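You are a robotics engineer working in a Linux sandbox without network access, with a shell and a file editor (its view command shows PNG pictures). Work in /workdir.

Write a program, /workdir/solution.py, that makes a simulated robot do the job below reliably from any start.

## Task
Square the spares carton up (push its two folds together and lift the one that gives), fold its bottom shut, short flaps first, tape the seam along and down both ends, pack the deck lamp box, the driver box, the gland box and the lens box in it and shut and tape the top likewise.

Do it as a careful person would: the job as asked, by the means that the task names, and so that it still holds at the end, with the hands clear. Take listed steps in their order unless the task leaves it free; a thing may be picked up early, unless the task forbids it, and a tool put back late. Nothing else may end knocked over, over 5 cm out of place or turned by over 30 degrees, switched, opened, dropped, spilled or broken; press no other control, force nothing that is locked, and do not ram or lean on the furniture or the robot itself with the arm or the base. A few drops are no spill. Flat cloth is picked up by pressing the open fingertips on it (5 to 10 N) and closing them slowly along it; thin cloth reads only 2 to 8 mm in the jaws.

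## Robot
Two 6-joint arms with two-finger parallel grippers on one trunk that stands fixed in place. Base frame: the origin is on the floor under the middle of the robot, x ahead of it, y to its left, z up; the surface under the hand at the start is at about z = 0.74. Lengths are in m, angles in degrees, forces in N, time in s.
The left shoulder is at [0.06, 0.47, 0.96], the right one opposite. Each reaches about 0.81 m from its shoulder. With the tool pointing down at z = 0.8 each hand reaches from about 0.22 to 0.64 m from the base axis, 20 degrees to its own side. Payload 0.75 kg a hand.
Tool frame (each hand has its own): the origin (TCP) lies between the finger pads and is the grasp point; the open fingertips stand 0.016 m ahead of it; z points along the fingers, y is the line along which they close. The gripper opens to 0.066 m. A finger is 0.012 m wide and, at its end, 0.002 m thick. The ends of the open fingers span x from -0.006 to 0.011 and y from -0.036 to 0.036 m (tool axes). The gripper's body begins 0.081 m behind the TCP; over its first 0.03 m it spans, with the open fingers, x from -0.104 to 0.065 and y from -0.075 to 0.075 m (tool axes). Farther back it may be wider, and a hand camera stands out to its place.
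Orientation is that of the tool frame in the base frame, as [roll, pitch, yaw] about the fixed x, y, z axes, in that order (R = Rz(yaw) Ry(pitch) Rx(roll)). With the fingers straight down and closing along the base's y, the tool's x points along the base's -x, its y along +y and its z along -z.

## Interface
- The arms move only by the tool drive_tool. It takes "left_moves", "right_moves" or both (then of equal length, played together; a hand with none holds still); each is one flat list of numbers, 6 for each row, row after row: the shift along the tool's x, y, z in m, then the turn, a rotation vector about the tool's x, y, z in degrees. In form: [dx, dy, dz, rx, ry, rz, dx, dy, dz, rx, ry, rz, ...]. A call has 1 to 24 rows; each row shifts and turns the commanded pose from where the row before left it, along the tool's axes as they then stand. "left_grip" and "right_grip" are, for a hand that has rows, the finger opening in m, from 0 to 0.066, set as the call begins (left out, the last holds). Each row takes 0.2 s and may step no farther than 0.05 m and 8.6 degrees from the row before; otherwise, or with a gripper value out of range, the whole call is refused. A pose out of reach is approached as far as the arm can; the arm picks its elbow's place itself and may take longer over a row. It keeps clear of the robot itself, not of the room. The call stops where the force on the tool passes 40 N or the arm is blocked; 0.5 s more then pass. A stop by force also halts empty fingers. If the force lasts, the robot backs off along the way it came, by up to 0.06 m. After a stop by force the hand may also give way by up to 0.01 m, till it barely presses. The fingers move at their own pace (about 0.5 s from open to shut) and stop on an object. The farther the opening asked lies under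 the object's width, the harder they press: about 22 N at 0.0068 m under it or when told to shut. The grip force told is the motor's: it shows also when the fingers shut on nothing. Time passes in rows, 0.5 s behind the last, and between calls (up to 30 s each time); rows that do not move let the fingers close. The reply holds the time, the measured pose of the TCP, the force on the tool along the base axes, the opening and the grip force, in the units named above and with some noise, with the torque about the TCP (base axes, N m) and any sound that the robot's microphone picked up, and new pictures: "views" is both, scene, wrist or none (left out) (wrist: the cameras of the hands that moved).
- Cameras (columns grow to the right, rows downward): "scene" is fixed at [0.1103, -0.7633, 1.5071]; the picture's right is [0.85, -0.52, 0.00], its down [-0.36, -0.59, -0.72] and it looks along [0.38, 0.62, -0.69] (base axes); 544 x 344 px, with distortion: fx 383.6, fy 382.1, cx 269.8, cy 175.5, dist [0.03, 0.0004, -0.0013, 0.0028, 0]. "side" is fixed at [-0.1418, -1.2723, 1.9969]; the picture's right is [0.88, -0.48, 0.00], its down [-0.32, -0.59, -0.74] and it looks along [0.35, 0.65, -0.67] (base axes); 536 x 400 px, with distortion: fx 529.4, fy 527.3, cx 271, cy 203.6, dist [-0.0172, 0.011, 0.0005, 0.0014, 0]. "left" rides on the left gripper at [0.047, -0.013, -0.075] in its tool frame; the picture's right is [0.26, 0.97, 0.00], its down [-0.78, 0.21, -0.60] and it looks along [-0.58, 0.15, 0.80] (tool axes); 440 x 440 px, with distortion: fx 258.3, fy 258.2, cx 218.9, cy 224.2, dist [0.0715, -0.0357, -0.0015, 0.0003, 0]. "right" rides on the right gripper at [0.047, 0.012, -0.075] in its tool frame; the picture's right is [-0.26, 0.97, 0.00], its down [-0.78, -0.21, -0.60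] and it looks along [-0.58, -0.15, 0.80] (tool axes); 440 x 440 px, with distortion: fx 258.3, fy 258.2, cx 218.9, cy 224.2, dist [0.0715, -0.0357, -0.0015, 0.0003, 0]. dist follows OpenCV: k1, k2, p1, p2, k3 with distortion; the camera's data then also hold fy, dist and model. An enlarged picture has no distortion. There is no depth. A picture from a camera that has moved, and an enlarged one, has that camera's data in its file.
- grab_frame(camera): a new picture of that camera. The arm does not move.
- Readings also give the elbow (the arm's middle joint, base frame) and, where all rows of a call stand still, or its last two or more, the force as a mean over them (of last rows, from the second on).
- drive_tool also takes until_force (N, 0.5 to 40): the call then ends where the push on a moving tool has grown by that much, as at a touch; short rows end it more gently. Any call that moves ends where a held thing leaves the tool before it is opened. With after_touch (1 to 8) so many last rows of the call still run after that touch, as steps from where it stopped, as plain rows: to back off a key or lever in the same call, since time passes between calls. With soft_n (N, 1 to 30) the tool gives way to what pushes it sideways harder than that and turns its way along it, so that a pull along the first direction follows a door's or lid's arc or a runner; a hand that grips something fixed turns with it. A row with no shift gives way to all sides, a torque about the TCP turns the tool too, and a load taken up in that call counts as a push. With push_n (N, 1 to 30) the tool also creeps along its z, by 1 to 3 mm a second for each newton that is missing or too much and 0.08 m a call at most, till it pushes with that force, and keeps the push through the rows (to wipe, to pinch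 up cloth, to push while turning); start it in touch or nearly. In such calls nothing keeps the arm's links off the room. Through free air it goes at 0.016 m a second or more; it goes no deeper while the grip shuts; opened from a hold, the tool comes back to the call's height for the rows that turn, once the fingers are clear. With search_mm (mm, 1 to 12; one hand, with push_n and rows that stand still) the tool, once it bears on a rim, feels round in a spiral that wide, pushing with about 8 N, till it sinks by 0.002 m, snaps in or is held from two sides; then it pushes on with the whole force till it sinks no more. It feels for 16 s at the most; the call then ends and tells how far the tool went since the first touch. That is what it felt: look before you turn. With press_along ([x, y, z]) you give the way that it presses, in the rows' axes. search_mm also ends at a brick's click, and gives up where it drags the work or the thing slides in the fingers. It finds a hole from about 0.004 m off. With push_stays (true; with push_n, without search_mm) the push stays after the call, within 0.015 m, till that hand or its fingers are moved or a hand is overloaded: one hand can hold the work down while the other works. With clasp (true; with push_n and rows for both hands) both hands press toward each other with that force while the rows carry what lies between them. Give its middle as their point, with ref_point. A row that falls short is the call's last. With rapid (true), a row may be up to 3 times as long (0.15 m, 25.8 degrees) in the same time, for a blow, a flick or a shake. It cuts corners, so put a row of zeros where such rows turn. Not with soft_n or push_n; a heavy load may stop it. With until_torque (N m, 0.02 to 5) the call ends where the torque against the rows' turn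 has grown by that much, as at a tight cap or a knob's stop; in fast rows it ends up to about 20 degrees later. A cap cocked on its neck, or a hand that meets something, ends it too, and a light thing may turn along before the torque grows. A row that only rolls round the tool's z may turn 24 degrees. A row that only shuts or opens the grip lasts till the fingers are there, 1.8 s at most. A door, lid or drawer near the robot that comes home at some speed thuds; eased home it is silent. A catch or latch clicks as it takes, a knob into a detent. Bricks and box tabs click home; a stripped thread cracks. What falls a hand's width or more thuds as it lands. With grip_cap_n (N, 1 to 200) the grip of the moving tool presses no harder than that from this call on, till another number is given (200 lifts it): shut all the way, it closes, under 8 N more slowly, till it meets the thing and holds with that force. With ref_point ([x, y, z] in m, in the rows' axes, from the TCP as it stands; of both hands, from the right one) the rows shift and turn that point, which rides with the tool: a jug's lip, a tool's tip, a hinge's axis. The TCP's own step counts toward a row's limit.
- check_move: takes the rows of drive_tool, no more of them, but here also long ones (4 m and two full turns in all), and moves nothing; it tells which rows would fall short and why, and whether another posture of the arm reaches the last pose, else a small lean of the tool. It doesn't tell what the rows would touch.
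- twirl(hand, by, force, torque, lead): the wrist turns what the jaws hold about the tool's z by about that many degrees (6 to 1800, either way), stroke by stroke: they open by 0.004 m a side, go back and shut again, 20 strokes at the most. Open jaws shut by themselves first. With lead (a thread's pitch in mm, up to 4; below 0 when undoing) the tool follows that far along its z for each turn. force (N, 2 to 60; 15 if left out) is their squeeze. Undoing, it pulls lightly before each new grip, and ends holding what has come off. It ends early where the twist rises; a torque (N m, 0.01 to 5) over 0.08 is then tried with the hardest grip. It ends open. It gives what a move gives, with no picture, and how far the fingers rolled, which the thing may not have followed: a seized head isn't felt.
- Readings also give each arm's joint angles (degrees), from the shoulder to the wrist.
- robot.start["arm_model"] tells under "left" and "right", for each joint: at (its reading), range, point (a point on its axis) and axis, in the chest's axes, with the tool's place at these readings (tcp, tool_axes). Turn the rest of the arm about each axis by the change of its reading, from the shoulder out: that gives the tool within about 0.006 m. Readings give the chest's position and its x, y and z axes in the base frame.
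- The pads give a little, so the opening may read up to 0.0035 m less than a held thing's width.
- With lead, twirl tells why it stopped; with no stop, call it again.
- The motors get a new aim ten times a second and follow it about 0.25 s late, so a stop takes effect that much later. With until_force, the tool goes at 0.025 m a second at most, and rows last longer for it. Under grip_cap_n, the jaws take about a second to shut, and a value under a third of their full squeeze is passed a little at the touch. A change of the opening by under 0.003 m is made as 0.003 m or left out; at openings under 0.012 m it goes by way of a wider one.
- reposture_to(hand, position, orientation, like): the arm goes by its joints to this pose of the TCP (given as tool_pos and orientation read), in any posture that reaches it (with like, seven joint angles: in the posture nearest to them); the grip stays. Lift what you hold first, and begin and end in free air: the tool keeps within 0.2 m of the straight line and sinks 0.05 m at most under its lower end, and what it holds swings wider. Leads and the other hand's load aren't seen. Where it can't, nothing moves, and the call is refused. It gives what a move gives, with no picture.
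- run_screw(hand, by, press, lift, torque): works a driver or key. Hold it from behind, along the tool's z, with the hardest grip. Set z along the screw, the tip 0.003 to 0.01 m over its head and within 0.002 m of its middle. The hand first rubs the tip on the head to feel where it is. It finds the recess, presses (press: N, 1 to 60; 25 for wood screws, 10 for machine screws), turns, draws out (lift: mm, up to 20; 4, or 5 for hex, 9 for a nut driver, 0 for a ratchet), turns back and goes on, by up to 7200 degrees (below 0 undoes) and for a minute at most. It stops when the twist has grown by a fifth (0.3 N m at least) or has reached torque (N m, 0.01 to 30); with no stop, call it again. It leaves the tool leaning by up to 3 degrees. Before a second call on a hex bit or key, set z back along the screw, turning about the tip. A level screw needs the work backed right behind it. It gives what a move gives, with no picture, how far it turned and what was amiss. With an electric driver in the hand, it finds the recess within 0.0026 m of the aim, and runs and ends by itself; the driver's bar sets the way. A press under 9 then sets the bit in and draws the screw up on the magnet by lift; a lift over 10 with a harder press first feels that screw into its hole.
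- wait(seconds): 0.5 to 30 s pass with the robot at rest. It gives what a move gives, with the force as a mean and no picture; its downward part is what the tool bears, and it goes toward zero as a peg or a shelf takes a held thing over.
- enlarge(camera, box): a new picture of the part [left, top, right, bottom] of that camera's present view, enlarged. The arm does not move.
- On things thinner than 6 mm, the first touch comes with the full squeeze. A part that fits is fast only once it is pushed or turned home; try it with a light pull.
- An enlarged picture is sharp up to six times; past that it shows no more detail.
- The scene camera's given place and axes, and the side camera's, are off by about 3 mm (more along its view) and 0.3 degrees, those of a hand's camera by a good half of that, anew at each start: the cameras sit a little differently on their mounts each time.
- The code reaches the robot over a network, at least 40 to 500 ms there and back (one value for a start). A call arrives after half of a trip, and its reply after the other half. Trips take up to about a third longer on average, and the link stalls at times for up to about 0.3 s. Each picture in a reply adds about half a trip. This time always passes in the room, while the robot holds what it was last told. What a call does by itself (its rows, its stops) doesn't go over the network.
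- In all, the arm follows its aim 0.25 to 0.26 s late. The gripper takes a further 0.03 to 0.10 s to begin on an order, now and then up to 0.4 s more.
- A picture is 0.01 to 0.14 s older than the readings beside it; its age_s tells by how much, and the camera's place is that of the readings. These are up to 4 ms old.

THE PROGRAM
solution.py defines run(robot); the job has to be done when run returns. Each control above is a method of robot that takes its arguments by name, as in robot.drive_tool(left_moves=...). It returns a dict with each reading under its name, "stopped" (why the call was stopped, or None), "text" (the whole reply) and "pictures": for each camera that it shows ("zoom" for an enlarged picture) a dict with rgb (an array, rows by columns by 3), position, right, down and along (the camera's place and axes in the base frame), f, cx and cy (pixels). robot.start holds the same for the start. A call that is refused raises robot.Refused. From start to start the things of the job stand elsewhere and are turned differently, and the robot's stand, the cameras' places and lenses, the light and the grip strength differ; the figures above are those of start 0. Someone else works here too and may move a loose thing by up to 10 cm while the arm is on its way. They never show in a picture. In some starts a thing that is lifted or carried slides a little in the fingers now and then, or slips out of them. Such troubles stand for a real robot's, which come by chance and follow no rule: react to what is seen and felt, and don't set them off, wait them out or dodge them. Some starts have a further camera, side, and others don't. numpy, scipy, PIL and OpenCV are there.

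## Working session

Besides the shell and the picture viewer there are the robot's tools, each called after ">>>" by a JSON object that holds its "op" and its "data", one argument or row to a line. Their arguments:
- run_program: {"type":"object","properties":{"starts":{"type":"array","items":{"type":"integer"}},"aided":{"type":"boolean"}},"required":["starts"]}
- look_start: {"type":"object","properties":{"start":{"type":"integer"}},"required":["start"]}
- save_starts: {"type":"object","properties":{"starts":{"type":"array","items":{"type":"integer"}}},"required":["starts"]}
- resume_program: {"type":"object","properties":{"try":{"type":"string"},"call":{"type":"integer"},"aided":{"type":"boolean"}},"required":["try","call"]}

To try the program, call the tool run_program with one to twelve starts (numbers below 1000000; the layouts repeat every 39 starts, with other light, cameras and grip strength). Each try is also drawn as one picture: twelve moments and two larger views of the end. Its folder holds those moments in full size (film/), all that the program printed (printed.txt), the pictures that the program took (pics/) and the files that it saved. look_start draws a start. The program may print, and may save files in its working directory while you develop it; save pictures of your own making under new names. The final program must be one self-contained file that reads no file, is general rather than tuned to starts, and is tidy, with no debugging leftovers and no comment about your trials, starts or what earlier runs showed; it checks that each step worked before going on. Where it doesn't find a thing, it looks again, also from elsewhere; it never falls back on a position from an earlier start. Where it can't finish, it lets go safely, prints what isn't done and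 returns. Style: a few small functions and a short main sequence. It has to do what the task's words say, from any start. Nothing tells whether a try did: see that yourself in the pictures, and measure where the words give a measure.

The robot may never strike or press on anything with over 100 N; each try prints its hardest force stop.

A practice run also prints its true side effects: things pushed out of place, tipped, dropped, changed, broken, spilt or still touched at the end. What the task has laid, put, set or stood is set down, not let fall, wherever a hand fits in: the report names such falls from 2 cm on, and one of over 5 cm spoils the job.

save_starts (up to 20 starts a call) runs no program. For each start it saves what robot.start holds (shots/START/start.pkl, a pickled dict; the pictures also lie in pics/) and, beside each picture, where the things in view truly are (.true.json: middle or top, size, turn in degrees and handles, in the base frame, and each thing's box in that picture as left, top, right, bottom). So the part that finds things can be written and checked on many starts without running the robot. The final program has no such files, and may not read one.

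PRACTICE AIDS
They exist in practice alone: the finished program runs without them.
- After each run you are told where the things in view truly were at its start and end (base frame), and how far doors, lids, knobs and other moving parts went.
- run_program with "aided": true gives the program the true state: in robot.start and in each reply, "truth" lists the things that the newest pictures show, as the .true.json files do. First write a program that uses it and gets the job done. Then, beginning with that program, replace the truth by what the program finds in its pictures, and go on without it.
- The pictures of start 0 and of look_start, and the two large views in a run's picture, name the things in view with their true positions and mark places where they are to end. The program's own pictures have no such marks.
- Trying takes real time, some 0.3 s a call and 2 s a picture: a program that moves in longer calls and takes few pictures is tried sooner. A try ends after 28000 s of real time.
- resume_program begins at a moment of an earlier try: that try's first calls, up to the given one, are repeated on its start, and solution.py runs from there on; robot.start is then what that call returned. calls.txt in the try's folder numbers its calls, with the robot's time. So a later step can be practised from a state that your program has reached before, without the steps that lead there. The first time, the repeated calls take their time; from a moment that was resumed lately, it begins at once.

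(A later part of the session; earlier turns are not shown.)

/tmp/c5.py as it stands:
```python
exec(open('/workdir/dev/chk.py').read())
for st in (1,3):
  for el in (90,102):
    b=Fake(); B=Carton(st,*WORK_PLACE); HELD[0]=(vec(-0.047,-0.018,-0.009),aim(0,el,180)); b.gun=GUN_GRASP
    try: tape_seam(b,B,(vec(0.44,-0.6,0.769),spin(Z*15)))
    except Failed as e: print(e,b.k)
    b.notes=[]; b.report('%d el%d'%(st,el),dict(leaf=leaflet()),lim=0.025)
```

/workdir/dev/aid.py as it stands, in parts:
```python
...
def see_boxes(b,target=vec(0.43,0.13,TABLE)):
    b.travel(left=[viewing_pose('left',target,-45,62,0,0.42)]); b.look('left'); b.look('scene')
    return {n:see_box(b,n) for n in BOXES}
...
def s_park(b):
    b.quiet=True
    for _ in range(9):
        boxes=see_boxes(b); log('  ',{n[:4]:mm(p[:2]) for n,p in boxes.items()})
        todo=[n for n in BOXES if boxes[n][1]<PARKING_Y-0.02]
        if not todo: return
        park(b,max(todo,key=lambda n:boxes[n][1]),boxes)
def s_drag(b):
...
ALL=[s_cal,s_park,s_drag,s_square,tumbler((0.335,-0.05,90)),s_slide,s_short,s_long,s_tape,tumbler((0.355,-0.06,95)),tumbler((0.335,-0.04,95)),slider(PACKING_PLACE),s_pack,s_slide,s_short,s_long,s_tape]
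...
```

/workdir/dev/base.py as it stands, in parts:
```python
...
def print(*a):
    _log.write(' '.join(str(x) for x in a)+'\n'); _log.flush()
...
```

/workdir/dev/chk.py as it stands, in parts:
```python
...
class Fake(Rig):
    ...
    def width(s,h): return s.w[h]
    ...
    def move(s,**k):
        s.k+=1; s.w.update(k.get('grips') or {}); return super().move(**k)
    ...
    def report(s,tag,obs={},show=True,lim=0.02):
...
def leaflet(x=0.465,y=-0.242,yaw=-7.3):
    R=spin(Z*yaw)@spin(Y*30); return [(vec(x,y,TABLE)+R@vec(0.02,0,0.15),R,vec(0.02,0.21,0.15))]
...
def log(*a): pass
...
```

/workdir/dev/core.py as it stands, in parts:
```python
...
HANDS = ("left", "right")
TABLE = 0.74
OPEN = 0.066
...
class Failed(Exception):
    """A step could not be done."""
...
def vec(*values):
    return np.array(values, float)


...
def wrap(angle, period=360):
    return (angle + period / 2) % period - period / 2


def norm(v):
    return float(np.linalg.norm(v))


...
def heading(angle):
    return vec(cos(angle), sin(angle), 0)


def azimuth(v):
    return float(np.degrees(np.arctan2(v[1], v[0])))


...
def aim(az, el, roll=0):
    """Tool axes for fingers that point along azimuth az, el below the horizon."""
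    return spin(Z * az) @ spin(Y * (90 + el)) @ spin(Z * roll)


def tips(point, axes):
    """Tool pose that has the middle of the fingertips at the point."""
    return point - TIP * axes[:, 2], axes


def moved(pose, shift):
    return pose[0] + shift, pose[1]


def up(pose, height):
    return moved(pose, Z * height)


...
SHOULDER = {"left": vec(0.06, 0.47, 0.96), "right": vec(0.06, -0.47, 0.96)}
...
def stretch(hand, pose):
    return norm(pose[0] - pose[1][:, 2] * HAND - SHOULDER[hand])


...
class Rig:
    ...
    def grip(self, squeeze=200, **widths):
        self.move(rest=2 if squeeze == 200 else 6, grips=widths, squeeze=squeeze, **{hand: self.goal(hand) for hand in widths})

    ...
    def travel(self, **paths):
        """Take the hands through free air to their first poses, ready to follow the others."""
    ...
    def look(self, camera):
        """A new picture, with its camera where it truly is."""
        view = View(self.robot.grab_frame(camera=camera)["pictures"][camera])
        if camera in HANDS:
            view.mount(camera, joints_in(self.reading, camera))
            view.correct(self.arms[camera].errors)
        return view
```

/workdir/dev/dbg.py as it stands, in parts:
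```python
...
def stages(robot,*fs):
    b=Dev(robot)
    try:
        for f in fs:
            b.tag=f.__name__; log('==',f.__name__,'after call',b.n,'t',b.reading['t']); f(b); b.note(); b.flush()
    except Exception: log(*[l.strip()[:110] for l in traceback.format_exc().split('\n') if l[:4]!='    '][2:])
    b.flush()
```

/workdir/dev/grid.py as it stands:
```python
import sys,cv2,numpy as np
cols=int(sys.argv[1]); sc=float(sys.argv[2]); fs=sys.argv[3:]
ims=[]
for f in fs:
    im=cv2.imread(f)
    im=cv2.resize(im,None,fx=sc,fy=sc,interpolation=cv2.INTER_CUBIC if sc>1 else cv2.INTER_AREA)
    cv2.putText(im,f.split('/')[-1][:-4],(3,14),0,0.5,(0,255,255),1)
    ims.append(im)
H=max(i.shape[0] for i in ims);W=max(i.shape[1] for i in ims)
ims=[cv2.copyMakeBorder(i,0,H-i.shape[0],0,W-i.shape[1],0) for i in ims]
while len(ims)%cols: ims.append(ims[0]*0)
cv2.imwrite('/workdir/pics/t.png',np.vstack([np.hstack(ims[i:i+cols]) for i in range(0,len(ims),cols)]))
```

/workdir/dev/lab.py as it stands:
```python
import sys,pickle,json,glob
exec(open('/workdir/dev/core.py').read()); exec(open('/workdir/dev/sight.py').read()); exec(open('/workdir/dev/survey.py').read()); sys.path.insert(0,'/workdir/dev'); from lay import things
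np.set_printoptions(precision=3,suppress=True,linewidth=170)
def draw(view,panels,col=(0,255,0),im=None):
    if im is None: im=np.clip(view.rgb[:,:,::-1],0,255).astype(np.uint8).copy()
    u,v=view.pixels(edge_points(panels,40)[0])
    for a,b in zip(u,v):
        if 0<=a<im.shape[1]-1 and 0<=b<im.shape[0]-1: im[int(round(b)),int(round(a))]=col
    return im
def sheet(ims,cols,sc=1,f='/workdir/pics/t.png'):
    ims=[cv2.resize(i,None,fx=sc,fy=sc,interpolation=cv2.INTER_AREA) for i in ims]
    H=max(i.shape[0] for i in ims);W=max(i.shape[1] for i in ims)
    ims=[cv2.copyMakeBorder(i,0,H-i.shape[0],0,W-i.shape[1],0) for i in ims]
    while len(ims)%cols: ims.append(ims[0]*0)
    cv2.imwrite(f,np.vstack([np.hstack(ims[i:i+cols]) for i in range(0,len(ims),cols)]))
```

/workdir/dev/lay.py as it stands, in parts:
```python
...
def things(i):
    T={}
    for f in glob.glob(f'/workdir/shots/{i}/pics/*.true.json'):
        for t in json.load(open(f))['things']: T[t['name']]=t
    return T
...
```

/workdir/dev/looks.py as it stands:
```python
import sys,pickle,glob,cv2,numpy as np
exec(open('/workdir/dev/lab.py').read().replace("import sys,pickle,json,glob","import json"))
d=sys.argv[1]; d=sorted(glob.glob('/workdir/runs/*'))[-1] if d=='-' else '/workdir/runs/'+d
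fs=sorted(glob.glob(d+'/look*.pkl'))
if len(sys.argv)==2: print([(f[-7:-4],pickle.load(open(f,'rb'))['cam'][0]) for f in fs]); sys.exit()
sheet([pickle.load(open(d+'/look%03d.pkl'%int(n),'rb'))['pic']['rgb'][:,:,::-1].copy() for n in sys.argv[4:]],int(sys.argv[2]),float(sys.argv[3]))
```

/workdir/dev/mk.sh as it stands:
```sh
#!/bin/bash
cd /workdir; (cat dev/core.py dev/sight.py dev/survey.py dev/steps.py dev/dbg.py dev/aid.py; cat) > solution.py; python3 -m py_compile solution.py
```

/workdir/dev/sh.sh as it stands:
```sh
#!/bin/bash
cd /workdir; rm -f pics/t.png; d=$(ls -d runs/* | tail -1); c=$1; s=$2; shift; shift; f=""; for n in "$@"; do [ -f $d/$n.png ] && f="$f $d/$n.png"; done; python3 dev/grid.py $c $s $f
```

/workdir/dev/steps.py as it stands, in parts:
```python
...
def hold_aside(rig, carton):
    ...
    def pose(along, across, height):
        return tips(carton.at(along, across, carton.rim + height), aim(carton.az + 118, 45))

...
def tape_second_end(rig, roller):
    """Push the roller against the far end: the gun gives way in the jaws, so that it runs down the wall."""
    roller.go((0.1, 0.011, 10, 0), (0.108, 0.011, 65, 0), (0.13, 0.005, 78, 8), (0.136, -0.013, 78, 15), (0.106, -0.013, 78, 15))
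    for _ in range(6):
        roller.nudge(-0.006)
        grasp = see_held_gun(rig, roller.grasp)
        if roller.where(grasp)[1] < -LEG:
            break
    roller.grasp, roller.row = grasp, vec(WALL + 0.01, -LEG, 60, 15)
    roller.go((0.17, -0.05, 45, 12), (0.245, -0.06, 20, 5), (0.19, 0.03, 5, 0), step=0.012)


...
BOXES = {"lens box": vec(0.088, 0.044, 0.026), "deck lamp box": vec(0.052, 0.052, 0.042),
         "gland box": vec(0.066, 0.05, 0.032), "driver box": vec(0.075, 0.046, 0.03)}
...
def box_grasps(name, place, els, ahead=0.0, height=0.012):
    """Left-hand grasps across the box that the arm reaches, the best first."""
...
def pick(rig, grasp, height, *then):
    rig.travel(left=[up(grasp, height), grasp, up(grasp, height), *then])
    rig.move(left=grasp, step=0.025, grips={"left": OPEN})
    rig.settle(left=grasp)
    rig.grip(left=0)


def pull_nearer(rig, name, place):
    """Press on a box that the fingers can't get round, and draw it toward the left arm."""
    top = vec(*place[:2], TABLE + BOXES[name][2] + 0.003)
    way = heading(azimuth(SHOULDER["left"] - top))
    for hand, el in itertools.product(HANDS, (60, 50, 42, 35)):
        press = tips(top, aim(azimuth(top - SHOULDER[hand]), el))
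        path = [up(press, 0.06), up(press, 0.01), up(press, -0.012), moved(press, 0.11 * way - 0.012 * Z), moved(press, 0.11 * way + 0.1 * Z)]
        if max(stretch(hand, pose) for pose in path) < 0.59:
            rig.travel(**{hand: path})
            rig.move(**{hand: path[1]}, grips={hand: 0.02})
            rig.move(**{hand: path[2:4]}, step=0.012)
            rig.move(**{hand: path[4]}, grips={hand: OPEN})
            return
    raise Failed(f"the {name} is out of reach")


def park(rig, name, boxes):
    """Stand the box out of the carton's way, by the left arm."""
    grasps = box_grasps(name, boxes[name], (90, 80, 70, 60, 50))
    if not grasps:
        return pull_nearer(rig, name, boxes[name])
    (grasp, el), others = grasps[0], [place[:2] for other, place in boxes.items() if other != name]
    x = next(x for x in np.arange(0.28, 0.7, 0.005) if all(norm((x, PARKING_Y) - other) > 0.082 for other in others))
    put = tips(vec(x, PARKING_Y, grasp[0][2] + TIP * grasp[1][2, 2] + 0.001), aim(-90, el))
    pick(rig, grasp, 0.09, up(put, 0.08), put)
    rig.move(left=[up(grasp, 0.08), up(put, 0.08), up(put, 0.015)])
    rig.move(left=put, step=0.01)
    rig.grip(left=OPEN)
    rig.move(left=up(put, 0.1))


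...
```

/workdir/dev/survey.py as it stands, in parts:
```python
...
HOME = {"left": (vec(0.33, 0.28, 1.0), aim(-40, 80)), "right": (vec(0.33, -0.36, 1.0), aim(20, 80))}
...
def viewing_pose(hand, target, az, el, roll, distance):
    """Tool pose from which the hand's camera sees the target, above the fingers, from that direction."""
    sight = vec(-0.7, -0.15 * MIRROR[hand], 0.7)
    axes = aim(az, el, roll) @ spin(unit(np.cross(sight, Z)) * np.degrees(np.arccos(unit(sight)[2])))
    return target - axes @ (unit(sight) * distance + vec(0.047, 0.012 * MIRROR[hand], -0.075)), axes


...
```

```bash
cd /workdir; sed -i 's/roller.go((0.17, -0.05, 45, 12), (0.245, -0.06, 20, 5), (0.19, 0.03, 5, 0), step=0.012)/roller.go((0.16, -0.035, 55, 5), (0.2, -0.035, 35, -5), (0.25, -0.03, 15, -5), (0.19, 0.03, 5, 0), step=0.012)/; s/aim(carton.az + 118, 45))/aim(carton.az + 118, 38))/' dev/steps.py; python3 /tmp/c5.py
```

```text
1 el90     t107 l joint 15@22; l reach 15@21; r joint 13@25; r reach 21@25; Rtip-table 4@36; gun-table 6@35; Larm/gun 20@29
1 el102    t107 l joint 15@22; l reach 15@21; r joint 19@17; Rtip-table 2@36; gun-table 6@35; Larm/gun 20@29
3 el90     t107 l joint 9@22; l reach 25@21; r joint 9@25; r reach 24@25; Rtip-table 4@36; Rhand-platform 11@25; gun-table 1@14; gun-platform 12@29; gun-leaf 3@11
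3 el102    t107 l joint 9@22; l reach 25@21; r joint 6@17; Rtip-table 2@36; Rhand-platform 7@28; gun-table 1@12; gun-platform 12@29; gun-leaf 3@11
```

```bash
cd /workdir; cat > /tmp/r.py <<'E'
def tell_on(b):
    global TELL; TELL=True
TELL=False
def run(robot): stages(robot,*ALL[8:-1],tell_on,ALL[-1])
E
dev/mk.sh < /tmp/r.py; sed -i 's/| awk .*; tail/| awk -F"|" '"'"'{if(NF>1 \&\& $2==p) print $1; else print; if(NF>1)p=$2}'"'"' | grep -v "heard: rip"; tail/' dev/lg.sh; cat dev/lg.sh
```

```text
#!/bin/bash
cd /workdir; d=$(ls -d runs/* | tail -1); echo $d; cat $d/log.txt | awk -F"|" '{if(NF>1 && $2==p) print $1; else print; if(NF>1)p=$2}' | grep -v "heard: rip"; tail -n 5 $d/printed.txt
```

>>> {"op": "resume_program", "data": {
  "try": "071_start24",
  "call": 156,
  "aided": true
}}

```text
start 24: the program ran to its end; ended at 735 s after 357 calls; force stops 0; side effects: none; picture: runs/072_start24/film.png
truly, at the start (base frame, m): spares carton middle [0.458, -0.149, 0.742], turned -87.0 degrees; deck lamp box middle [0.38, 0.061, 0.761], turned -162.0 degrees; spares carton inside top [0.413, -0.152, 0.818], turned -87.0 degrees; driver box middle [0.463, 0.025, 0.755], turned -79.0 degrees; gland box middle [0.562, 0.067, 0.756], turned -96.0 degrees; lens box middle [0.618, 0.202, 0.753], turned 140.0 degrees; spares carton back bottom flap middle [0.377, -0.304, 0.751], turned to 0.0 degrees (shut 90.0, open 0.0); spares carton front bottom flap middle [0.369, -0.154, 0.742], turned to 0.0 degrees (shut 90.0, open 0.0); spares carton left bottom flap middle [0.371, -0.119, 0.748], turned to 0.0 degrees (shut 90.0, open 0.0); spares carton right bottom flap middle [0.383, -0.339, 0.744], turned to -0.0 degrees (shut 90.0, open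 0.0); spares carton back wall middle [0.466, -0.299, 0.751], turned to 178.0 degrees (shut 90.0, open 0.0); spares carton left wall middle [0.456, -0.114, 0.748], turned to 2.0 degrees (shut 90.0, open 0.0); spares carton right wall middle [0.468, -0.334, 0.744], turned to 2.0 degrees (shut 90.0, open 0.0); spares carton back top flap middle [0.554, -0.294, 0.751], turned to 0.0 degrees (shut 90.0, open 0.0); spares carton front top flap middle [0.546, -0.144, 0.742], turned to 0.0 degrees (shut 90.0, open 0.0); spares carton left top flap middle [0.54, -0.109, 0.748], turned to 0.0 degrees (shut 90.0, open 0.0)
truly, at the end (base frame, m): spares carton middle [0.385, -0.091, 0.792], turned -69.0 degrees; deck lamp box middle [0.337, -0.085, 0.767], turned -160.0 degrees; driver box middle [0.352, -0.145, 0.762], turned 19.0 degrees; gland box middle [0.269, -0.112, 0.762], turned 112.0 degrees; lens box middle [0.304, -0.043, 0.76], turned -160.0 degrees; spares carton left top flap middle [0.287, -0.051, 0.839], turned to 90.0 degrees (shut 90.0, open 0.0); spares carton back top flap middle [0.278, -0.134, 0.843], turned to 90.1 degrees (shut 90.0, open 0.0); spares carton right top flap middle [0.341, -0.188, 0.839], turned to 90.0 degrees (shut 90.0, open 0.0); spares carton left wall middle [0.273, -0.016, 0.792], turned to 89.8 degrees (shut 90.0, open 0.0); spares carton back wall middle [0.242, -0.148, 0.792], turned to 90.2 degrees (shut 90.0, open 0.0); spares carton front top flap middle [0.35, -0.105, 0.843], turned to 90.3 degrees (shut 90.0, open 0.0); spares carton right wall middle [0.355, -0.224, 0.792], turned to 89.8 degrees (shut 90.0, open 0.0); spares carton left bottom flap middle [0.287, -0.051, 0.745], turned to 89.7 degrees (shut 90.0,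 open 0.0); spares carton right bottom flap middle [0.341, -0.188, 0.745], turned to 89.7 degrees (shut 90.0, open 0.0); spares carton back bottom flap middle [0.278, -0.134, 0.742], turned to 90.0 degrees (shut 90.0, open 0.0); spares carton front bottom flap middle [0.35, -0.105, 0.742], turned to 90.0 degrees (shut 90.0, open 0.0)
truly, parts that move: spares carton back bottom flap turns from 90 (shut) to 0 (open) degrees: 0 at the start, 0 to 90.3 on the way, 90 at the end; spares carton front bottom flap turns from 90 (shut) to 0 (open) degrees: 0 at the start, 0 to 90.3 on the way, 90 at the end; spares carton left bottom flap turns from 90 (shut) to 0 (open) degrees: 0 at the start, -9.5 to 141.3 on the way, 89.7 at the end; spares carton right bottom flap turns from 90 (shut) to 0 (open) degrees: -0 at the start, -11.1 to 145.5 on the way, 89.7 at the end; spares carton back wall turns from 90 (shut) to 0 (open) degrees: 178 at the start, 90.2 to 178 on the way, 90.2 at the end; spares carton left wall turns from 90 (shut) to 0 (open) degrees: 2 at the start, 2 to 89.8 on the way, 89.8 at the end; spares carton right wall turns from 90 (shut) to 0 (open) degrees: 2 at the start, 2 to 89.8 on the way, 89.8 at the end; spares carton back top flap turns from 90 (shut) to 0 (open) degrees: 0 at the start, 0 to 90.3 on the way, 90.1 at the end
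```

```bash
cd /workdir; dev/lg.sh | cut -c1-170 | tail -n +22
```

```text
go 177 [-0.146, -0.046, -70.0, 6.0] [-146,-49] w22.0
go 178 [-0.127, -0.046, -70.0, 6.0] [-126,-46] w22.0
go 179 [-0.124, -0.046, -70.0, 6.0] [-126,-46] w22.0
go 180 [-0.121, -0.046, -70.0, 6.0] [-126,-47] w22.0
go 181 [-0.118, -0.046, -70.0, 6.0] [-125,-47] w22.0
go 184 [-0.104, 0.02, 0.0, 0.0] [-105,20] w22.0
True
   grip at [-43,-19,-7] el 96 side 1 roll -1 w 22.0 22.8
go 188 [-0.104, 0.009, 0.0, 0.0] [-104,12] w22.0
go 189 [-0.104, -0.001, 0.0, 0.0] [-101,10] w22.0
go 190 [-0.05, -0.001, 0.0, 0.0] [-48,10] w22.0
True
#191 L[362,-55,952] e[0,0,5] F[-7,7,-1] w0  | bbf 90 fbf 90 lbf 90 rbf 90 rw 89 c[0.241,-0.149,0.866] y-69 t90
#192 L[361,-64,935] e[-1,-9,38] F[4,-4,23] w0  
go 193 [0.03, -0.001, 0.0, 0.0] [32,9] w22.0
go 194 [0.03, -0.004, 0.0, 0.0] [36,8] w22.0
go 195 [0.098, -0.004, 0.0, 0.0] [101,7] w22.0
True True
go 198 [0.106, -0.013, 78.0, 15.0] [115,-14] w23.2
go 199 [0.1, -0.013, 78.0, 15.0] [109,-15] w24.0
   grip at [-41,-23,-7] el 97 side -1 roll -0 w 24.0 22.3
go 203 [0.094, -0.013, 78.0, 15.0] [103,-16] w24.8
   grip at [-40,-23,-7] el 97 side -2 roll 1 w 24.8 22.8
go 207 [0.088, -0.013, 78.0, 15.0] [97,-16] w25.6
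   grip at [-39,-23,-7] el 97 side -1 roll -0 w 25.6 22.9
   ! #211 heard: snap
go 212 [0.19, 0.03, 5.0, 0.0] [192,30] w24.0
#213 jump R[147,-59,1236] e[1,1,-3] F[1,6,-2] w22  | bbf 90 fbf 90 lbf 90 rbf 90 rw 89 c[0.241,-0.15,0.866] y-69 t90
#214 jump R[478,-469,1240] e[-1,1,0] F[4,1,-3] w22  
#215 L[340,-1,1000] e[-1,-2,3] F[6,-5,0] w0  
   grip at [-45,-18,-7] el 93 side -1 roll 1 w 22.0 23.3
#219 jump R[536,-517,1182] e[1,0,-2] F[-5,0,-8] w22  
#220 jump R[549,-569,1125] e[0,-1,-2] F[-5,1,-7] w22  
#221 jump R[476,-651,1060] e[0,-1,-2] F[-8,3,-7] w22  
#222 R[474,-651,921] e[-2,-1,-1] F[2,-1,-1] w22  
#223 R[476,-653,767] e[0,-3,1] F[2,-2,2] w22  
#224 R[476,-653,765] e[0,-3,3] F[-3,0,8] w22  
#225 R[474,-652,760] e[-2,-2,-1] F[-4,2,2]  
#226 R[474,-650,911] e[-2,0,0] F[-1,0,-3]  
   gun [0.502, -0.613, 0.769] 33.0 0
   carton 1 off [0,-1] -0.1 | bbf 90 fbf 90 lbf 90 rbf 90 rw 89 c[0.241,-0.15,0.866] y-69 t90 0.866 0.866
== s_tumble after call 243 t 375.1
#244 jump L[238,78,990] e[1,-1,-1] F[2,-4,-2]  | bbf 90 fbf 90 lbf 90 rbf 90 rw 89 c[0.241,-0.15,0.866] y-69 t90
#245 jump R[385,-325,989] e[-1,1,0] F[-3,1,1]  
#246 L[267,6,871] e[1,2,0] F[0,4,2] w0 R[362,-251,875] e[3,0,5] F[4,1,-3]  
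#247 L[271,-5,872] e[1,5,1] F[-9,26,10] w0 R[364,-246,875] e[11,-9,5] F[9,-18,0]  | bbf 90 fbf 90 lbf 90 rbf 90 rw 89 c[0.244,-0.152,0.866] y-68 t90
#249 L[351,67,840] e[6,6,-5] F[-5,15,4] w0 R[375,-190,843] e[7,-10,-2] F[-2,-15,2]  | bbf 90 fbf 90 lbf 90 rbf 90 rw 89 c[0.352,-0.059,0.917] y-85 t178
#250 L[344,100,820] e[2,0,0] F[3,-2,-4] w0 R[374,-219,822] e[2,1,2] F[4,2,-4]  | bbf 90 fbf 90 lbf 90 rbf 90 rw 89 c[0.35,-0.059,0.895] y-85 t180
#251 L[337,153,941] e[0,-2,1] F[4,-1,-3] w0 R[379,-271,940] e[2,3,1] F[2,0,-2]  
   carton 2 off [-5,-1] -0.1 | bbf 90 fbf 90 lbf 90 rbf 90 rw 89 c[0.35,-0.059,0.895] y-85 t180 0.818 0.818
== s_tumble after call 257 t 406.0
#258 jump L[311,152,953] e[0,-1,0] F[1,-1,2]  | bbf 90 fbf 90 lbf 90 rbf 90 rw 89 c[0.35,-0.059,0.895] y-85 t180
#259 jump R[347,-277,953] e[2,0,1] F[2,2,2]  
#260 L[317,76,834] e[-1,3,1] F[-3,2,3] w0 R[336,-197,830] e[-2,0,-2] F[-3,-2,3]  
#261 L[326,67,834] e[7,9,1] F[-4,25,9] w0 R[340,-191,828] e[3,-8,-4] F[-3,-22,6]  | bbf 90 fbf 90 lbf 90 rbf 90 rw 89 c[0.355,-0.059,0.895] y-87 t180
#263 L[343,89,836] e[5,8,-5] F[-3,15,2] w0 R[362,-168,839] e[1,-9,-1] F[-4,-15,4]  | bbf 90 fbf 90 lbf 90 rbf 90 rw 89 c[0.412,-0.033,0.813] y-85 t91
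#264 L[332,121,815] e[-2,-1,-1] F[4,-2,-5] w0 R[367,-197,818] e[3,2,3] F[4,1,-4]  | bbf 90 fbf 90 lbf 90 rbf 90 rw 89 c[0.411,-0.032,0.792] y-85 t90
#265 L[328,177,936] e[-1,1,-1] F[3,-1,-3] w0 R[370,-253,936] e[2,0,0] F[3,1,-2]  
   carton 3 off [-1,0] 0.1 | bbf 90 fbf 90 lbf 90 rbf 90 rw 89 c[0.411,-0.032,0.792] y-85 t90 0.792 0.792
== s_slide after call 271 t 437.2
   carton 3 off [-3,2] -0.5 | bbf 90 lbf 90 rbf 90 rw 89 c[0.408,0.05,0.792] y-80 t90 0.792 0.792
== s_pack after call 281 t 450.5
    lens box [23,20,19] -270.54676692140384 6
    lens box [75,19,20] -270.54676692140384 0
    deck lamp box [24,36,27] -270.54676692140384 6
    lens box [75,19,20] -270.54676692140384 0
    deck lamp box [24,36,27] -270.54676692140384 6
    gland box [25,-38,22] -0.5467669214038438 6
    lens box [75,19,20] -271.504358722503 0
    deck lamp box [25,35,27] -272.504358722503 6
    gland box [23,-38,22] -0.5043587225030137 6
    driver box [-37,26,22] -91.50435872250301 0
   carton 3 off [0,0] 0.0 | bbf 90 fbf 90 lbf 90 rbf 90 rw 89 c[0.408,0.055,0.792] y-80 t90 0.792 0.792
== s_slide after call 345 t 543.2
   carton 3 off [0,4] -1.0 | bbf 90 lbf 90 rbf 90 rw 89 c[0.387,-0.093,0.792] y-69 t90 0.792 0.792
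== s_short after call 355 t 558.9
#359 wait | bbf 90 fbf 90 lbf 90 ltf 142 rbf 90 rtf 142 rw 89 c[0.387,-0.093,0.792] y-69 t90
   carton 3 off [-1,0] 0.2 | bbf 90 lbf 90 ltf 84 rbf 90 rtf 84 rw 89 c[0.386,-0.093,0.792] y-69 t90 0.792 0.792
== s_long after call 366 t 581.0
#377 wait | bbf 90 btf 80 fbf 90 ftf 84 lbf 90 ltf 89 rbf 90 rtf 89 rw 90 c[0.385,-0.091,0.792] y-69 t90
True
   carton 3 off [-1,2] 0.1 | bbf 90 btf 44 fbf 90 ftf 46 lbf 90 ltf 87 rbf 90 rtf 86 rw 90 c[0.385,-0.091,0.792] y-69 t90 0.792 0.792
== tell_on after call 384 t 606.1
== s_tape after call 384 t 606.1
#385 R[270,-568,1001] e[0,0,0] F[-3,2,-1]  | bbf 90 btf 44 fbf 90 ftf 46 lbf 90 ltf 87 rtf 86 rw 90 c[0.385,-0.091,0.792] y-69 t90
   gun [0.502, -0.613, 0.769] 33.0 0
#388 R[477,-649,861] e[-1,1,-1] F[-6,2,0]  | bbf 90 btf 44 ftf 46 lbf 90 ltf 87 lw 90 rtf 86 c[0.385,-0.091,0.792] y-69 t90
#389 R[480,-649,765] e[2,1,3] F[0,0,1]  
#390 R[478,-652,761] e[2,0,2] F[1,-1,2]  
#391 R[477,-652,760] e[2,0,1] F[2,0,10] w22  
#392 R[478,-650,913] e[0,1,1] F[0,0,-8] w22  
#393 R[480,-649,1059] e[2,1,-3] F[-8,4,-9] w22  | bbf 90 btf 44 fbf 90 ftf 46 lbf 90 ltf 87 lw 90 rtf 86 c[0.385,-0.091,0.792] y-69 t90
#394 jump R[594,-571,1196] e[1,2,-3] F[8,0,-1] w22  
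#395 jump R[535,-513,1305] e[1,0,-2] F[5,0,-2] w22  
#396 jump R[390,-471,1374] e[1,-1,-1] F[6,0,-1] w21  
#397 wait 
#398 jump R[407,-334,1039] e[1,0,0] F[2,-1,-1] w22  | bbf 90 btf 44 fbf 90 ftf 46 ltf 87 rbf 90 rtf 86 rw 90 c[0.385,-0.091,0.792] y-69 t90
   grip at [-47,-17,-11] el 94 side 0 roll -0 w 22.0 23.3
#402 L[307,-100,955] e[1,0,0] F[-2,4,1]  | bbf 90 btf 44 fbf 90 ftf 46 lbf 90 ltf 87 rtf 86 rw 90 c[0.385,-0.091,0.792] y-69 t90
#403 L[308,-100,910] e[2,0,1] F[0,-1,3]  
#404 L[313,-109,860] e[7,-10,36] F[0,2,18]  | bbf 90 btf 90 fbf 90 ftf 90 lbf 90 ltf 90 rtf 90 rw 90 c[0.385,-0.091,0.792] y-69 t90
True
go 407 [-0.146, -0.046, -62.0, 6.0] true [-146,-3,-46] -62 c [0,0 0 read [-146,-3,-47] -62 w22.0
go 410 [-0.127, -0.046, -62.0, 6.0] true [-129,4,-46] -61 c [0,0 0 read [-128,1,-47] -62 w22.0
go 413 [-0.124, -0.046, -62.0, 6.0] true [-126,4,-47] -61 c [0,0 0 read [-125,1,-48] -62 w22.0
go 416 [-0.121, -0.046, -62.0, 6.0] true [-126,4,-47] -61 c [0,0 0 read [-125,3,-47] -62 w22.0
go 419 [-0.118, -0.046, -62.0, 6.0] true [-126,4,-49] -60 c [0,0 0 read [-124,4,-48] -61 w22.0
go 424 [-0.104, 0.02, 0.0, 0.0] true [-105,7,22] 0 c [0,0 0 read [-102,0,19] -0 w22.0
True
   grip at [-45,-18,-11] el 92 side -0 roll 0 w 22.0 23.0
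go 430 [-0.104, 0.008, 0.0, 0.0] true [-99,1,11] -1 c [0,0 0 read [-101,2,11] -0 w22.0
go 433 [-0.104, -0.002, 0.0, 0.0] true [-95,1,11] -2 c [0,0 0 read [-99,7,10] -1 w22.0
go 436 [-0.05, -0.002, 0.0, 0.0] true [-41,0,11] -3 c [0,0 0 read [-45,6,9] -2 w22.0
True
#437 L[362,-53,875] e[1,-2,2] F[-7,6,0] w0  | bbf 90 btf 90 fbf 90 ftf 90 lbf 90 ltf 90 lw 90 rbf 90 rtf 90 c[0.385,-0.091,0.792] y-69 t90
#438 L[365,-64,861] e[3,-12,38] F[-5,5,20] w0  
go 441 [0.03, -0.002, 0.0, 0.0] true [37,-2,11] -2 c [0,0 0 read [35,4,8] -1 w22.0
go 444 [0.03, -0.005, 0.0, 0.0] true [41,-2,11] -3 c [0,0 0 read [37,6,8] -1 w22.0
go 447 [0.098, -0.005, 0.0, 0.0] true [106,-1,11] -3 c [0,0 0 read [102,5,7] -1 w22.0
True True
go 452 [0.106, -0.013, 78.0, 15.0] true [125,-9,-35] 69 c [0,0 0 read [113,-3,-18] 76 w23.2
go 455 [0.1, -0.013, 78.0, 15.0] true [124,-9,-35] 67 c [0,0 0 read [110,-2,-14] 76 w23.6
   grip at [-43,-23,-11] el 93 side -1 roll 1 w 23.6 23.0
go 461 [0.094, -0.013, 78.0, 15.0] true [124,-12,-39] 65 c [0,0 0 read [106,-2,-15] 76 w24.4
   grip at [-42,-23,-12] el 93 side -2 roll 1 w 24.4 23.4
go 467 [0.088, -0.013, 78.0, 15.0] true [124,-14,-49] 62 c [0,0 0 read [99,-3,-16] 75 w25.2
   grip at [-42,-22,-11] el 93 side -2 roll 1 w 25.2 23.0
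   ! #471 heard: snap
go 474 [0.19, 0.03, 5.0, 0.0] true [179,14,32] 9 c [0,0 0 read [191,1,32] 5 w24.0
#475 jump R[149,-58,1236] e[1,2,-3] F[2,6,-2] w22  
#476 jump R[479,-469,1239] e[-1,1,-1] F[4,0,-2] w22  
#477 L[342,3,921] e[2,-2,-2] F[5,-6,-3] w0  
   grip at [-47,-18,-10] el 87 side -2 roll 2 w 22.0 22.9
#481 jump R[532,-521,1183] e[1,0,-1] F[-5,1,-8] w22  
#482 jump R[543,-574,1125] e[1,0,-1] F[-5,2,-7] w22  
#483 jump R[473,-654,1057] e[0,0,-2] F[-4,2,-6] w22  
#484 R[473,-653,920] e[1,1,2] F[2,-1,-2] w22  
#485 R[474,-656,765] e[2,-2,2] F[-3,-1,2] w22  
#486 R[475,-656,763] e[3,-2,4] F[2,-1,8] w22  
#487 R[475,-657,762] e[3,-3,4] F[1,0,0]  
#488 R[472,-656,910] e[-1,-2,1] F[-1,1,-3]  
   gun [0.503, -0.615, 0.769] 34.0 0
   carton 3 off [0,-1] 0.1 | bbf 90 btf 90 fbf 90 ftf 90 lbf 90 ltf 90 rbf 90 rtf 90 rw 90 c[0.385,-0.091,0.792] y-69 t90 0.792 0.792
```

```bash
cd /workdir; dev/sh.sh 4 0.7 tape1l tape1r tape3l tape3r; python3 dev/looks.py -
```

```text
[('158', 'r'), ('159', 's'), ('171', 'l'), ('172', 'r'), ('173', 's'), ('185', 'l'), ('186', 'r'), ('187', 's'), ('200', 'l'), ('201', 'r'), ('202', 's'), ('204', 'l'), ('205', 'r'), ('206', 's'), ('208', 'l'), ('209', 'r'), ('210', 's'), ('216', 'l'), ('217', 'r'), ('218', 's'), ('228', 'r'), ('229', 's'), ('232', 'l'), ('233', 'r'), ('234', 's'), ('238', 'l'), ('242', 'r'), ('255', 'l'), ('256', 'r'), ('257', 's'), ('269', 'l'), ('270', 'r'), ('271', 's'), ('279', 'l'), ('280', 'r'), ('281', 's'), ('284', 'l'), ('285', 's'), ('295', 'l'), ('296', 's'), ('298', 'l'), ('299', 's'), ('309', 'l'), ('310', 's'), ('312', 'l'), ('313', 's'), ('324', 'l'), ('325', 's'), ('327', 'l'), ('328', 's'), ('339', 'l'), ('340', 's'), ('343', 'l'), ('344', 'r'), ('345', 's'), ('353', 'l'), ('354', 'r'), ('355', 's'), ('364',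 'l'), ('365', 'r'), ('366', 's'), ('382', 'l'), ('383', 'r'), ('384', 's'), ('386', 'r'), ('387', 's'), ('399', 'l'), ('400', 'r'), ('401', 's'), ('425', 'l'), ('426', 'r'), ('427', 's'), ('456', 'l'), ('457', 'r'), ('458', 's'), ('462', 'l'), ('463', 'r'), ('464', 's'), ('468', 'l'), ('469', 'r'), ('470', 's'), ('478', 'l'), ('479', 'r'), ('480', 's'), ('490', 'r'), ('491', 's'), ('494', 'l'), ('495', 'r'), ('496', 's'), ('500', 'l'), ('504', 'r')]
```

View /workdir/pics/t.png

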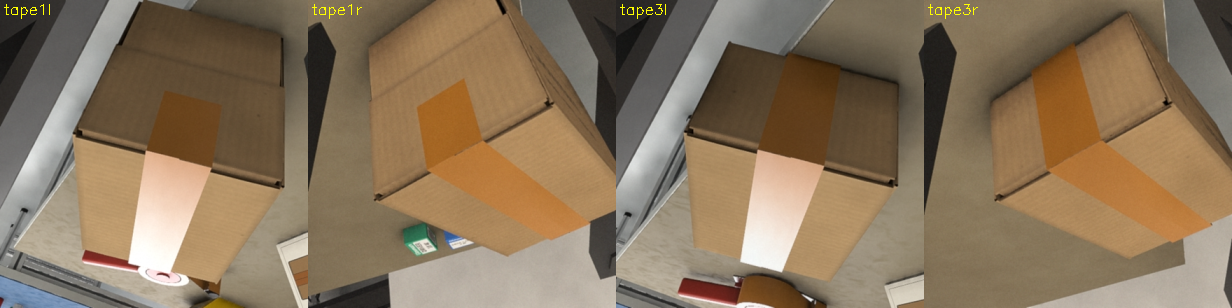

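```bash
cd /workdir; cat > /tmp/c9.py <<'E'
exec(open('/workdir/dev/chk.py').read())
for i in range(39):
    T=things(i); o=[]
    for n in BOXES:
        if n not in T: o.append(n[:4]+' unseen'); continue
        t=T[n]; p=vec(*t['centre'][:2],t['yaw']+(90 if n=='gland box' else 0))
        g=box_grasps(n,p,(90,80,70,60,50))
        if not g: o.append('%s NONE (%.2f %.2f) d%.2f rel%.0f'%(n[:4],p[0],p[1],norm(p[:2]-SHOULDER['left'][:2]),wrap(p[2]-azimuth(p-SHOULDER['left']),180)))
        elif g[0][1]<70: o.append('%s el%d'%(n[:4],g[0][1]))
    P=np.array([T[n]['centre'][:2] for n in BOXES if n in T])
    c=T['spares carton']
    print(i,'x %.2f-%.2f y %.2f..%.2f'%(P[:,0].min(),P[:,0].max(),P[:,1].min(),P[:,1].max()),'flat',c['centre'][:2],c['yaw']+90,*o)
E
python3 /tmp/c9.py; cat runs/057_start0/log.txt | cut -c1-200 | tail -20
```

```text
0 x 0.36-0.57 y -0.03..0.19 flat [0.434, -0.234] -10.0 lens el50
1 x 0.30-0.55 y -0.13..0.06 flat [0.388, -0.267] -15.0 glan NONE (0.54 -0.13) d0.77 rel-25
2 x 0.30-0.54 y -0.04..0.08 flat [0.383, -0.282] 22.0 lens NONE (0.54 -0.02) d0.68 rel-37
3 x 0.29-0.49 y 0.04..0.25 flat [0.326, -0.15] -20.0
4 x 0.24-0.51 y 0.03..0.21 flat [0.341, -0.141] -20.0 lens NONE (0.51 0.03) d0.64 rel66
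5 x 0.44-0.56 y -0.15..0.11 flat [0.369, -0.319] -11.0 lens NONE (0.56 0.04) d0.67 rel-62 deck el50 driv NONE (0.44 -0.15) d0.73 rel72
6 x 0.29-0.57 y -0.01..0.20 flat [0.38, -0.175] 0.0 lens NONE (0.57 -0.01) d0.70 rel-41
7 x 0.39-0.61 y -0.07..0.07 flat [0.497, -0.298] 15.0 lens NONE (0.61 -0.07) d0.77 rel-75 driv el60
8 x 0.27-0.50 y -0.06..0.14 flat [0.359, -0.234] 10.0
9 x 0.31-0.60 y -0.02..0.18 flat [0.317, -0.207] 12.0
10 x 0.28-0.59 y 0.04..0.23 flat [0.38, -0.175] 0.0 lens NONE (0.59 0.06) d0.67 rel-64
11 x 0.34-0.54 y 0.02..0.19 flat [0.42, -0.181] -20.0
12 x 0.29-0.54 y -0.05..0.16 flat [0.38, -0.225] 0.0 lens el50
13 x 0.43-0.66 y 0.05..0.19 flat [0.454, -0.168] -14.0 lens NONE (0.66 0.19) d0.66 rel82
14 x 0.40-0.60 y -0.05..0.21 flat [0.386, -0.14] 37.0 deck el60 driv NONE (0.60 -0.05) d0.75 rel21
15 x 0.38-0.54 y -0.01..0.21 flat [0.48, -0.175] 0.0 driv NONE (0.54 -0.01) d0.68 rel-51
16 x 0.30-0.54 y -0.06..0.06 flat [0.289, -0.263] 31.0 driv NONE (0.54 -0.02) d0.69 rel-70
   ! #128 right hand out of reach, approached as far as the arm can: row 1 (row 1: the arm would meet the robot's body; short by 0.004 m and 0.0 degrees)
#128 L[382,104,802] e[0,0,0] F[1,-1,6] R[295,-286,781] e[0,0,0] F[-1,-1,-1] stopped in row 2 (left hand): the force on the tool passed its limit at 40  |  c[0.349,-0.031,0.742] y-102 t0
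   carton 0 off [-14,-78] -0.5 |  c[0.349,-0.031,0.742] y-102 t0 0.748 0.744
== s_tumble after call 140 t 216.7
   ! leeway right -360
1078, in s_tumble
    b.quiet=False; c=cur(b); tumble(b,c,place); b.quiet=True; see_carton(b,c.stance+1,place)
                             ~~~~~~^^^^^^^^^^^
  File "solution.py", line 721, in tumble
    rig.travel(**paths)
    ~~~~~~~~~~^^^^^^^^^
  File "solution.py", line 350, in travel
    return all(arrived) and (not straight or self.move(**straight))
                                             ~~~~~~~~~^^^^^^^^^^^^
  File "solution.py", line 991, in move
    ok=super().move(**k); s.tell([h for h in HANDS if h in k]); return ok
  File "solution.py", line 281, in move
    raise Failed(f"a place is out of the {hand} arm's reach")
<run_path>.Failed: a place is out of the right arm's reach
Traceback (most recent call last):
  File "/tmp/c9.py", line 11, in <module>
    c=T['spares carton']
      ~^^^^^^^^^^^^^^^^^
KeyError: 'spares carton'
```

```bash
cd /workdir; python3 - <<'E'
s=open('dev/steps.py').read()
a=s.index('def pull_nearer'); b=s.index('def park')
s=s[:a]+'''def shove_nearer(rig, name, place):
    """Put fingers behind a box that the left hand can't get round, and slide it toward the left arm."""
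    start, size = vec(*place[:2], TABLE + 0.014), BOXES[name]
    way = heading(azimuth(SHOULDER["left"] - start))
    behind = 0.025 + (size[0] * abs(way @ heading(place[2])) + size[1] * abs(way @ heading(place[2] + 90))) / 2
    length = np.clip(norm((SHOULDER["left"] - start)[:2]) - 0.54, 0.06, 0.15)
    for el, hand in itertools.product((70, 60, 50, 44, 38), HANDS):
        ahead = heading(azimuth(start - SHOULDER[hand])) * (0.015 if hand == "right" else 0)
        first, last = (tips(start + ahead + far * way, aim(azimuth(start + far * way - SHOULDER[hand]), el))
                       for far in (-behind, length - 0.02))
        path = [up(first, 0.09), first, last, up(moved(last, -0.01 * way), 0.1)]
        if max(stretch(hand, pose) for pose in path) < 0.592:
            rig.travel(**{hand: path})
            rig.move(**{hand: path[1:3]}, step=0.015, grips={hand: 0.035 if hand == "left" else 0})
            rig.move(**{hand: path[3]})
            return rig.travel(right=[HOME["right"]])
    raise Failed(f"the {name} is out of reach")


'''+s[b:]
s=s.replace("pull_nearer(","shove_nearer(")
open('dev/steps.py','w').write(s)
s=open('dev/aid.py').read()
s=s.replace("park(b,max(todo,key=lambda n:boxes[n][1]),boxes)","n=max(todo,key=lambda n:boxes[n][1]+bool(box_grasps(n,boxes[n],(90,80,70,60,50)))); log('  ->',n,boxes[n]); park(b,n,boxes)")
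s=s.replace("    b.travel(left=[viewing_pose('left',target,-45,62,0,0.42)]); b.look('left'); b.look('scene')","    b.travel(left=[viewing_pose('left',target,-45,62,0,0.42)]); b.width('left')<0.06 and b.grip(left=OPEN); b.look('left'); b.look('scene')")
open('dev/aid.py','w').write(s)
s=open('dev/steps.py').read()
s=s.replace("""    rig.move(left=grasp, step=0.025, grips={"left": OPEN})
""","""    rig.look("left")
    rig.move(left=grasp, step=0.025, grips={"left": OPEN})
""")
open('dev/steps.py','w').write(s)
E
cat > /tmp/c9.py <<'E'
exec(open('/workdir/dev/chk.py').read())
for i in range(39):
    T=things(i); o=[]
    for n in BOXES:
        if n not in T: o.append(n[:4]+' unseen'); continue
        t=T[n]; p=vec(*t['centre'][:2],t['yaw']+(90 if n=='gland box' else 0))
        g=box_grasps(n,p,(90,80,70,60,50))
        if not g:
            b=Fake(); tr=b.travel; hs=[]
            b.travel=lambda **k:(hs.append(list(k)[0][0]+'%.0f'%np.degrees(np.arcsin(-list(k.values())[0][0][1][2,2]))),tr(**k))
            try: shove_nearer(b,n,p); r=b.report('',dict(leaf=leaflet(0.67) if i not in(26,18) else leaflet()),show=False); o.append('%s(%.2f %.2f) %s %s'%(n[:4],p[0],p[1],hs[0],{k:round(v[0]*1e3) for k,v in r.items() if v[0]<0.008 and 'tip-table' not in k and 'reach' not in k}))
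            except Failed as e: o.append('%s(%.2f %.2f) FAIL'%(n[:4],p[0],p[1]))
    if o: print(i,*o)
E
python3 /tmp/c9.py
```

```text
1 glan(0.54 -0.13) r70 {}
2 lens(0.54 -0.02) r60 {}
4 lens(0.51 0.03) r60 {'r joint': 4}
5 lens(0.56 0.04) l44 {'l joint': 3} driv(0.44 -0.15) r70 {}
6 lens(0.57 -0.01) r50 {'r joint': 5}
7 lens(0.61 -0.07) r50 {'r joint': 7}
10 lens(0.59 0.06) l44 {'l joint': 2}
13 lens(0.66 0.19) l50 {'l joint': 5}
14 driv(0.60 -0.05) r50 {'r joint': 7}
15 driv(0.54 -0.01) r60 {'r joint': 7}
16 driv(0.54 -0.02) r60 {'r joint': 6}
17 lens(0.41 -0.08) r70 {}
19 glan(0.56 -0.11) r70 {}
27 deck(0.61 -0.09) r50 {} driv(0.58 0.13) l60 {}
28 deck(0.54 -0.06) r70 {'r joint': 7}
31 driv(0.56 -0.01) r50 {'r joint': 8}
32 lens(0.51 0.03) l60 {'l joint': 5}
33 lens(0.55 0.03) l50 {'l joint': 8}
35 lens(0.57 0.03) l44 {'l joint': 1}
38 lens(0.55 -0.05) r60 {} deck(0.51 -0.12) r70 {}
```

```bash
cd /workdir; python3 dev/looks.py - 4 0.75 284 339 343 344 158 172 201 217 255 256 269 270
```

```text
(no output)
```

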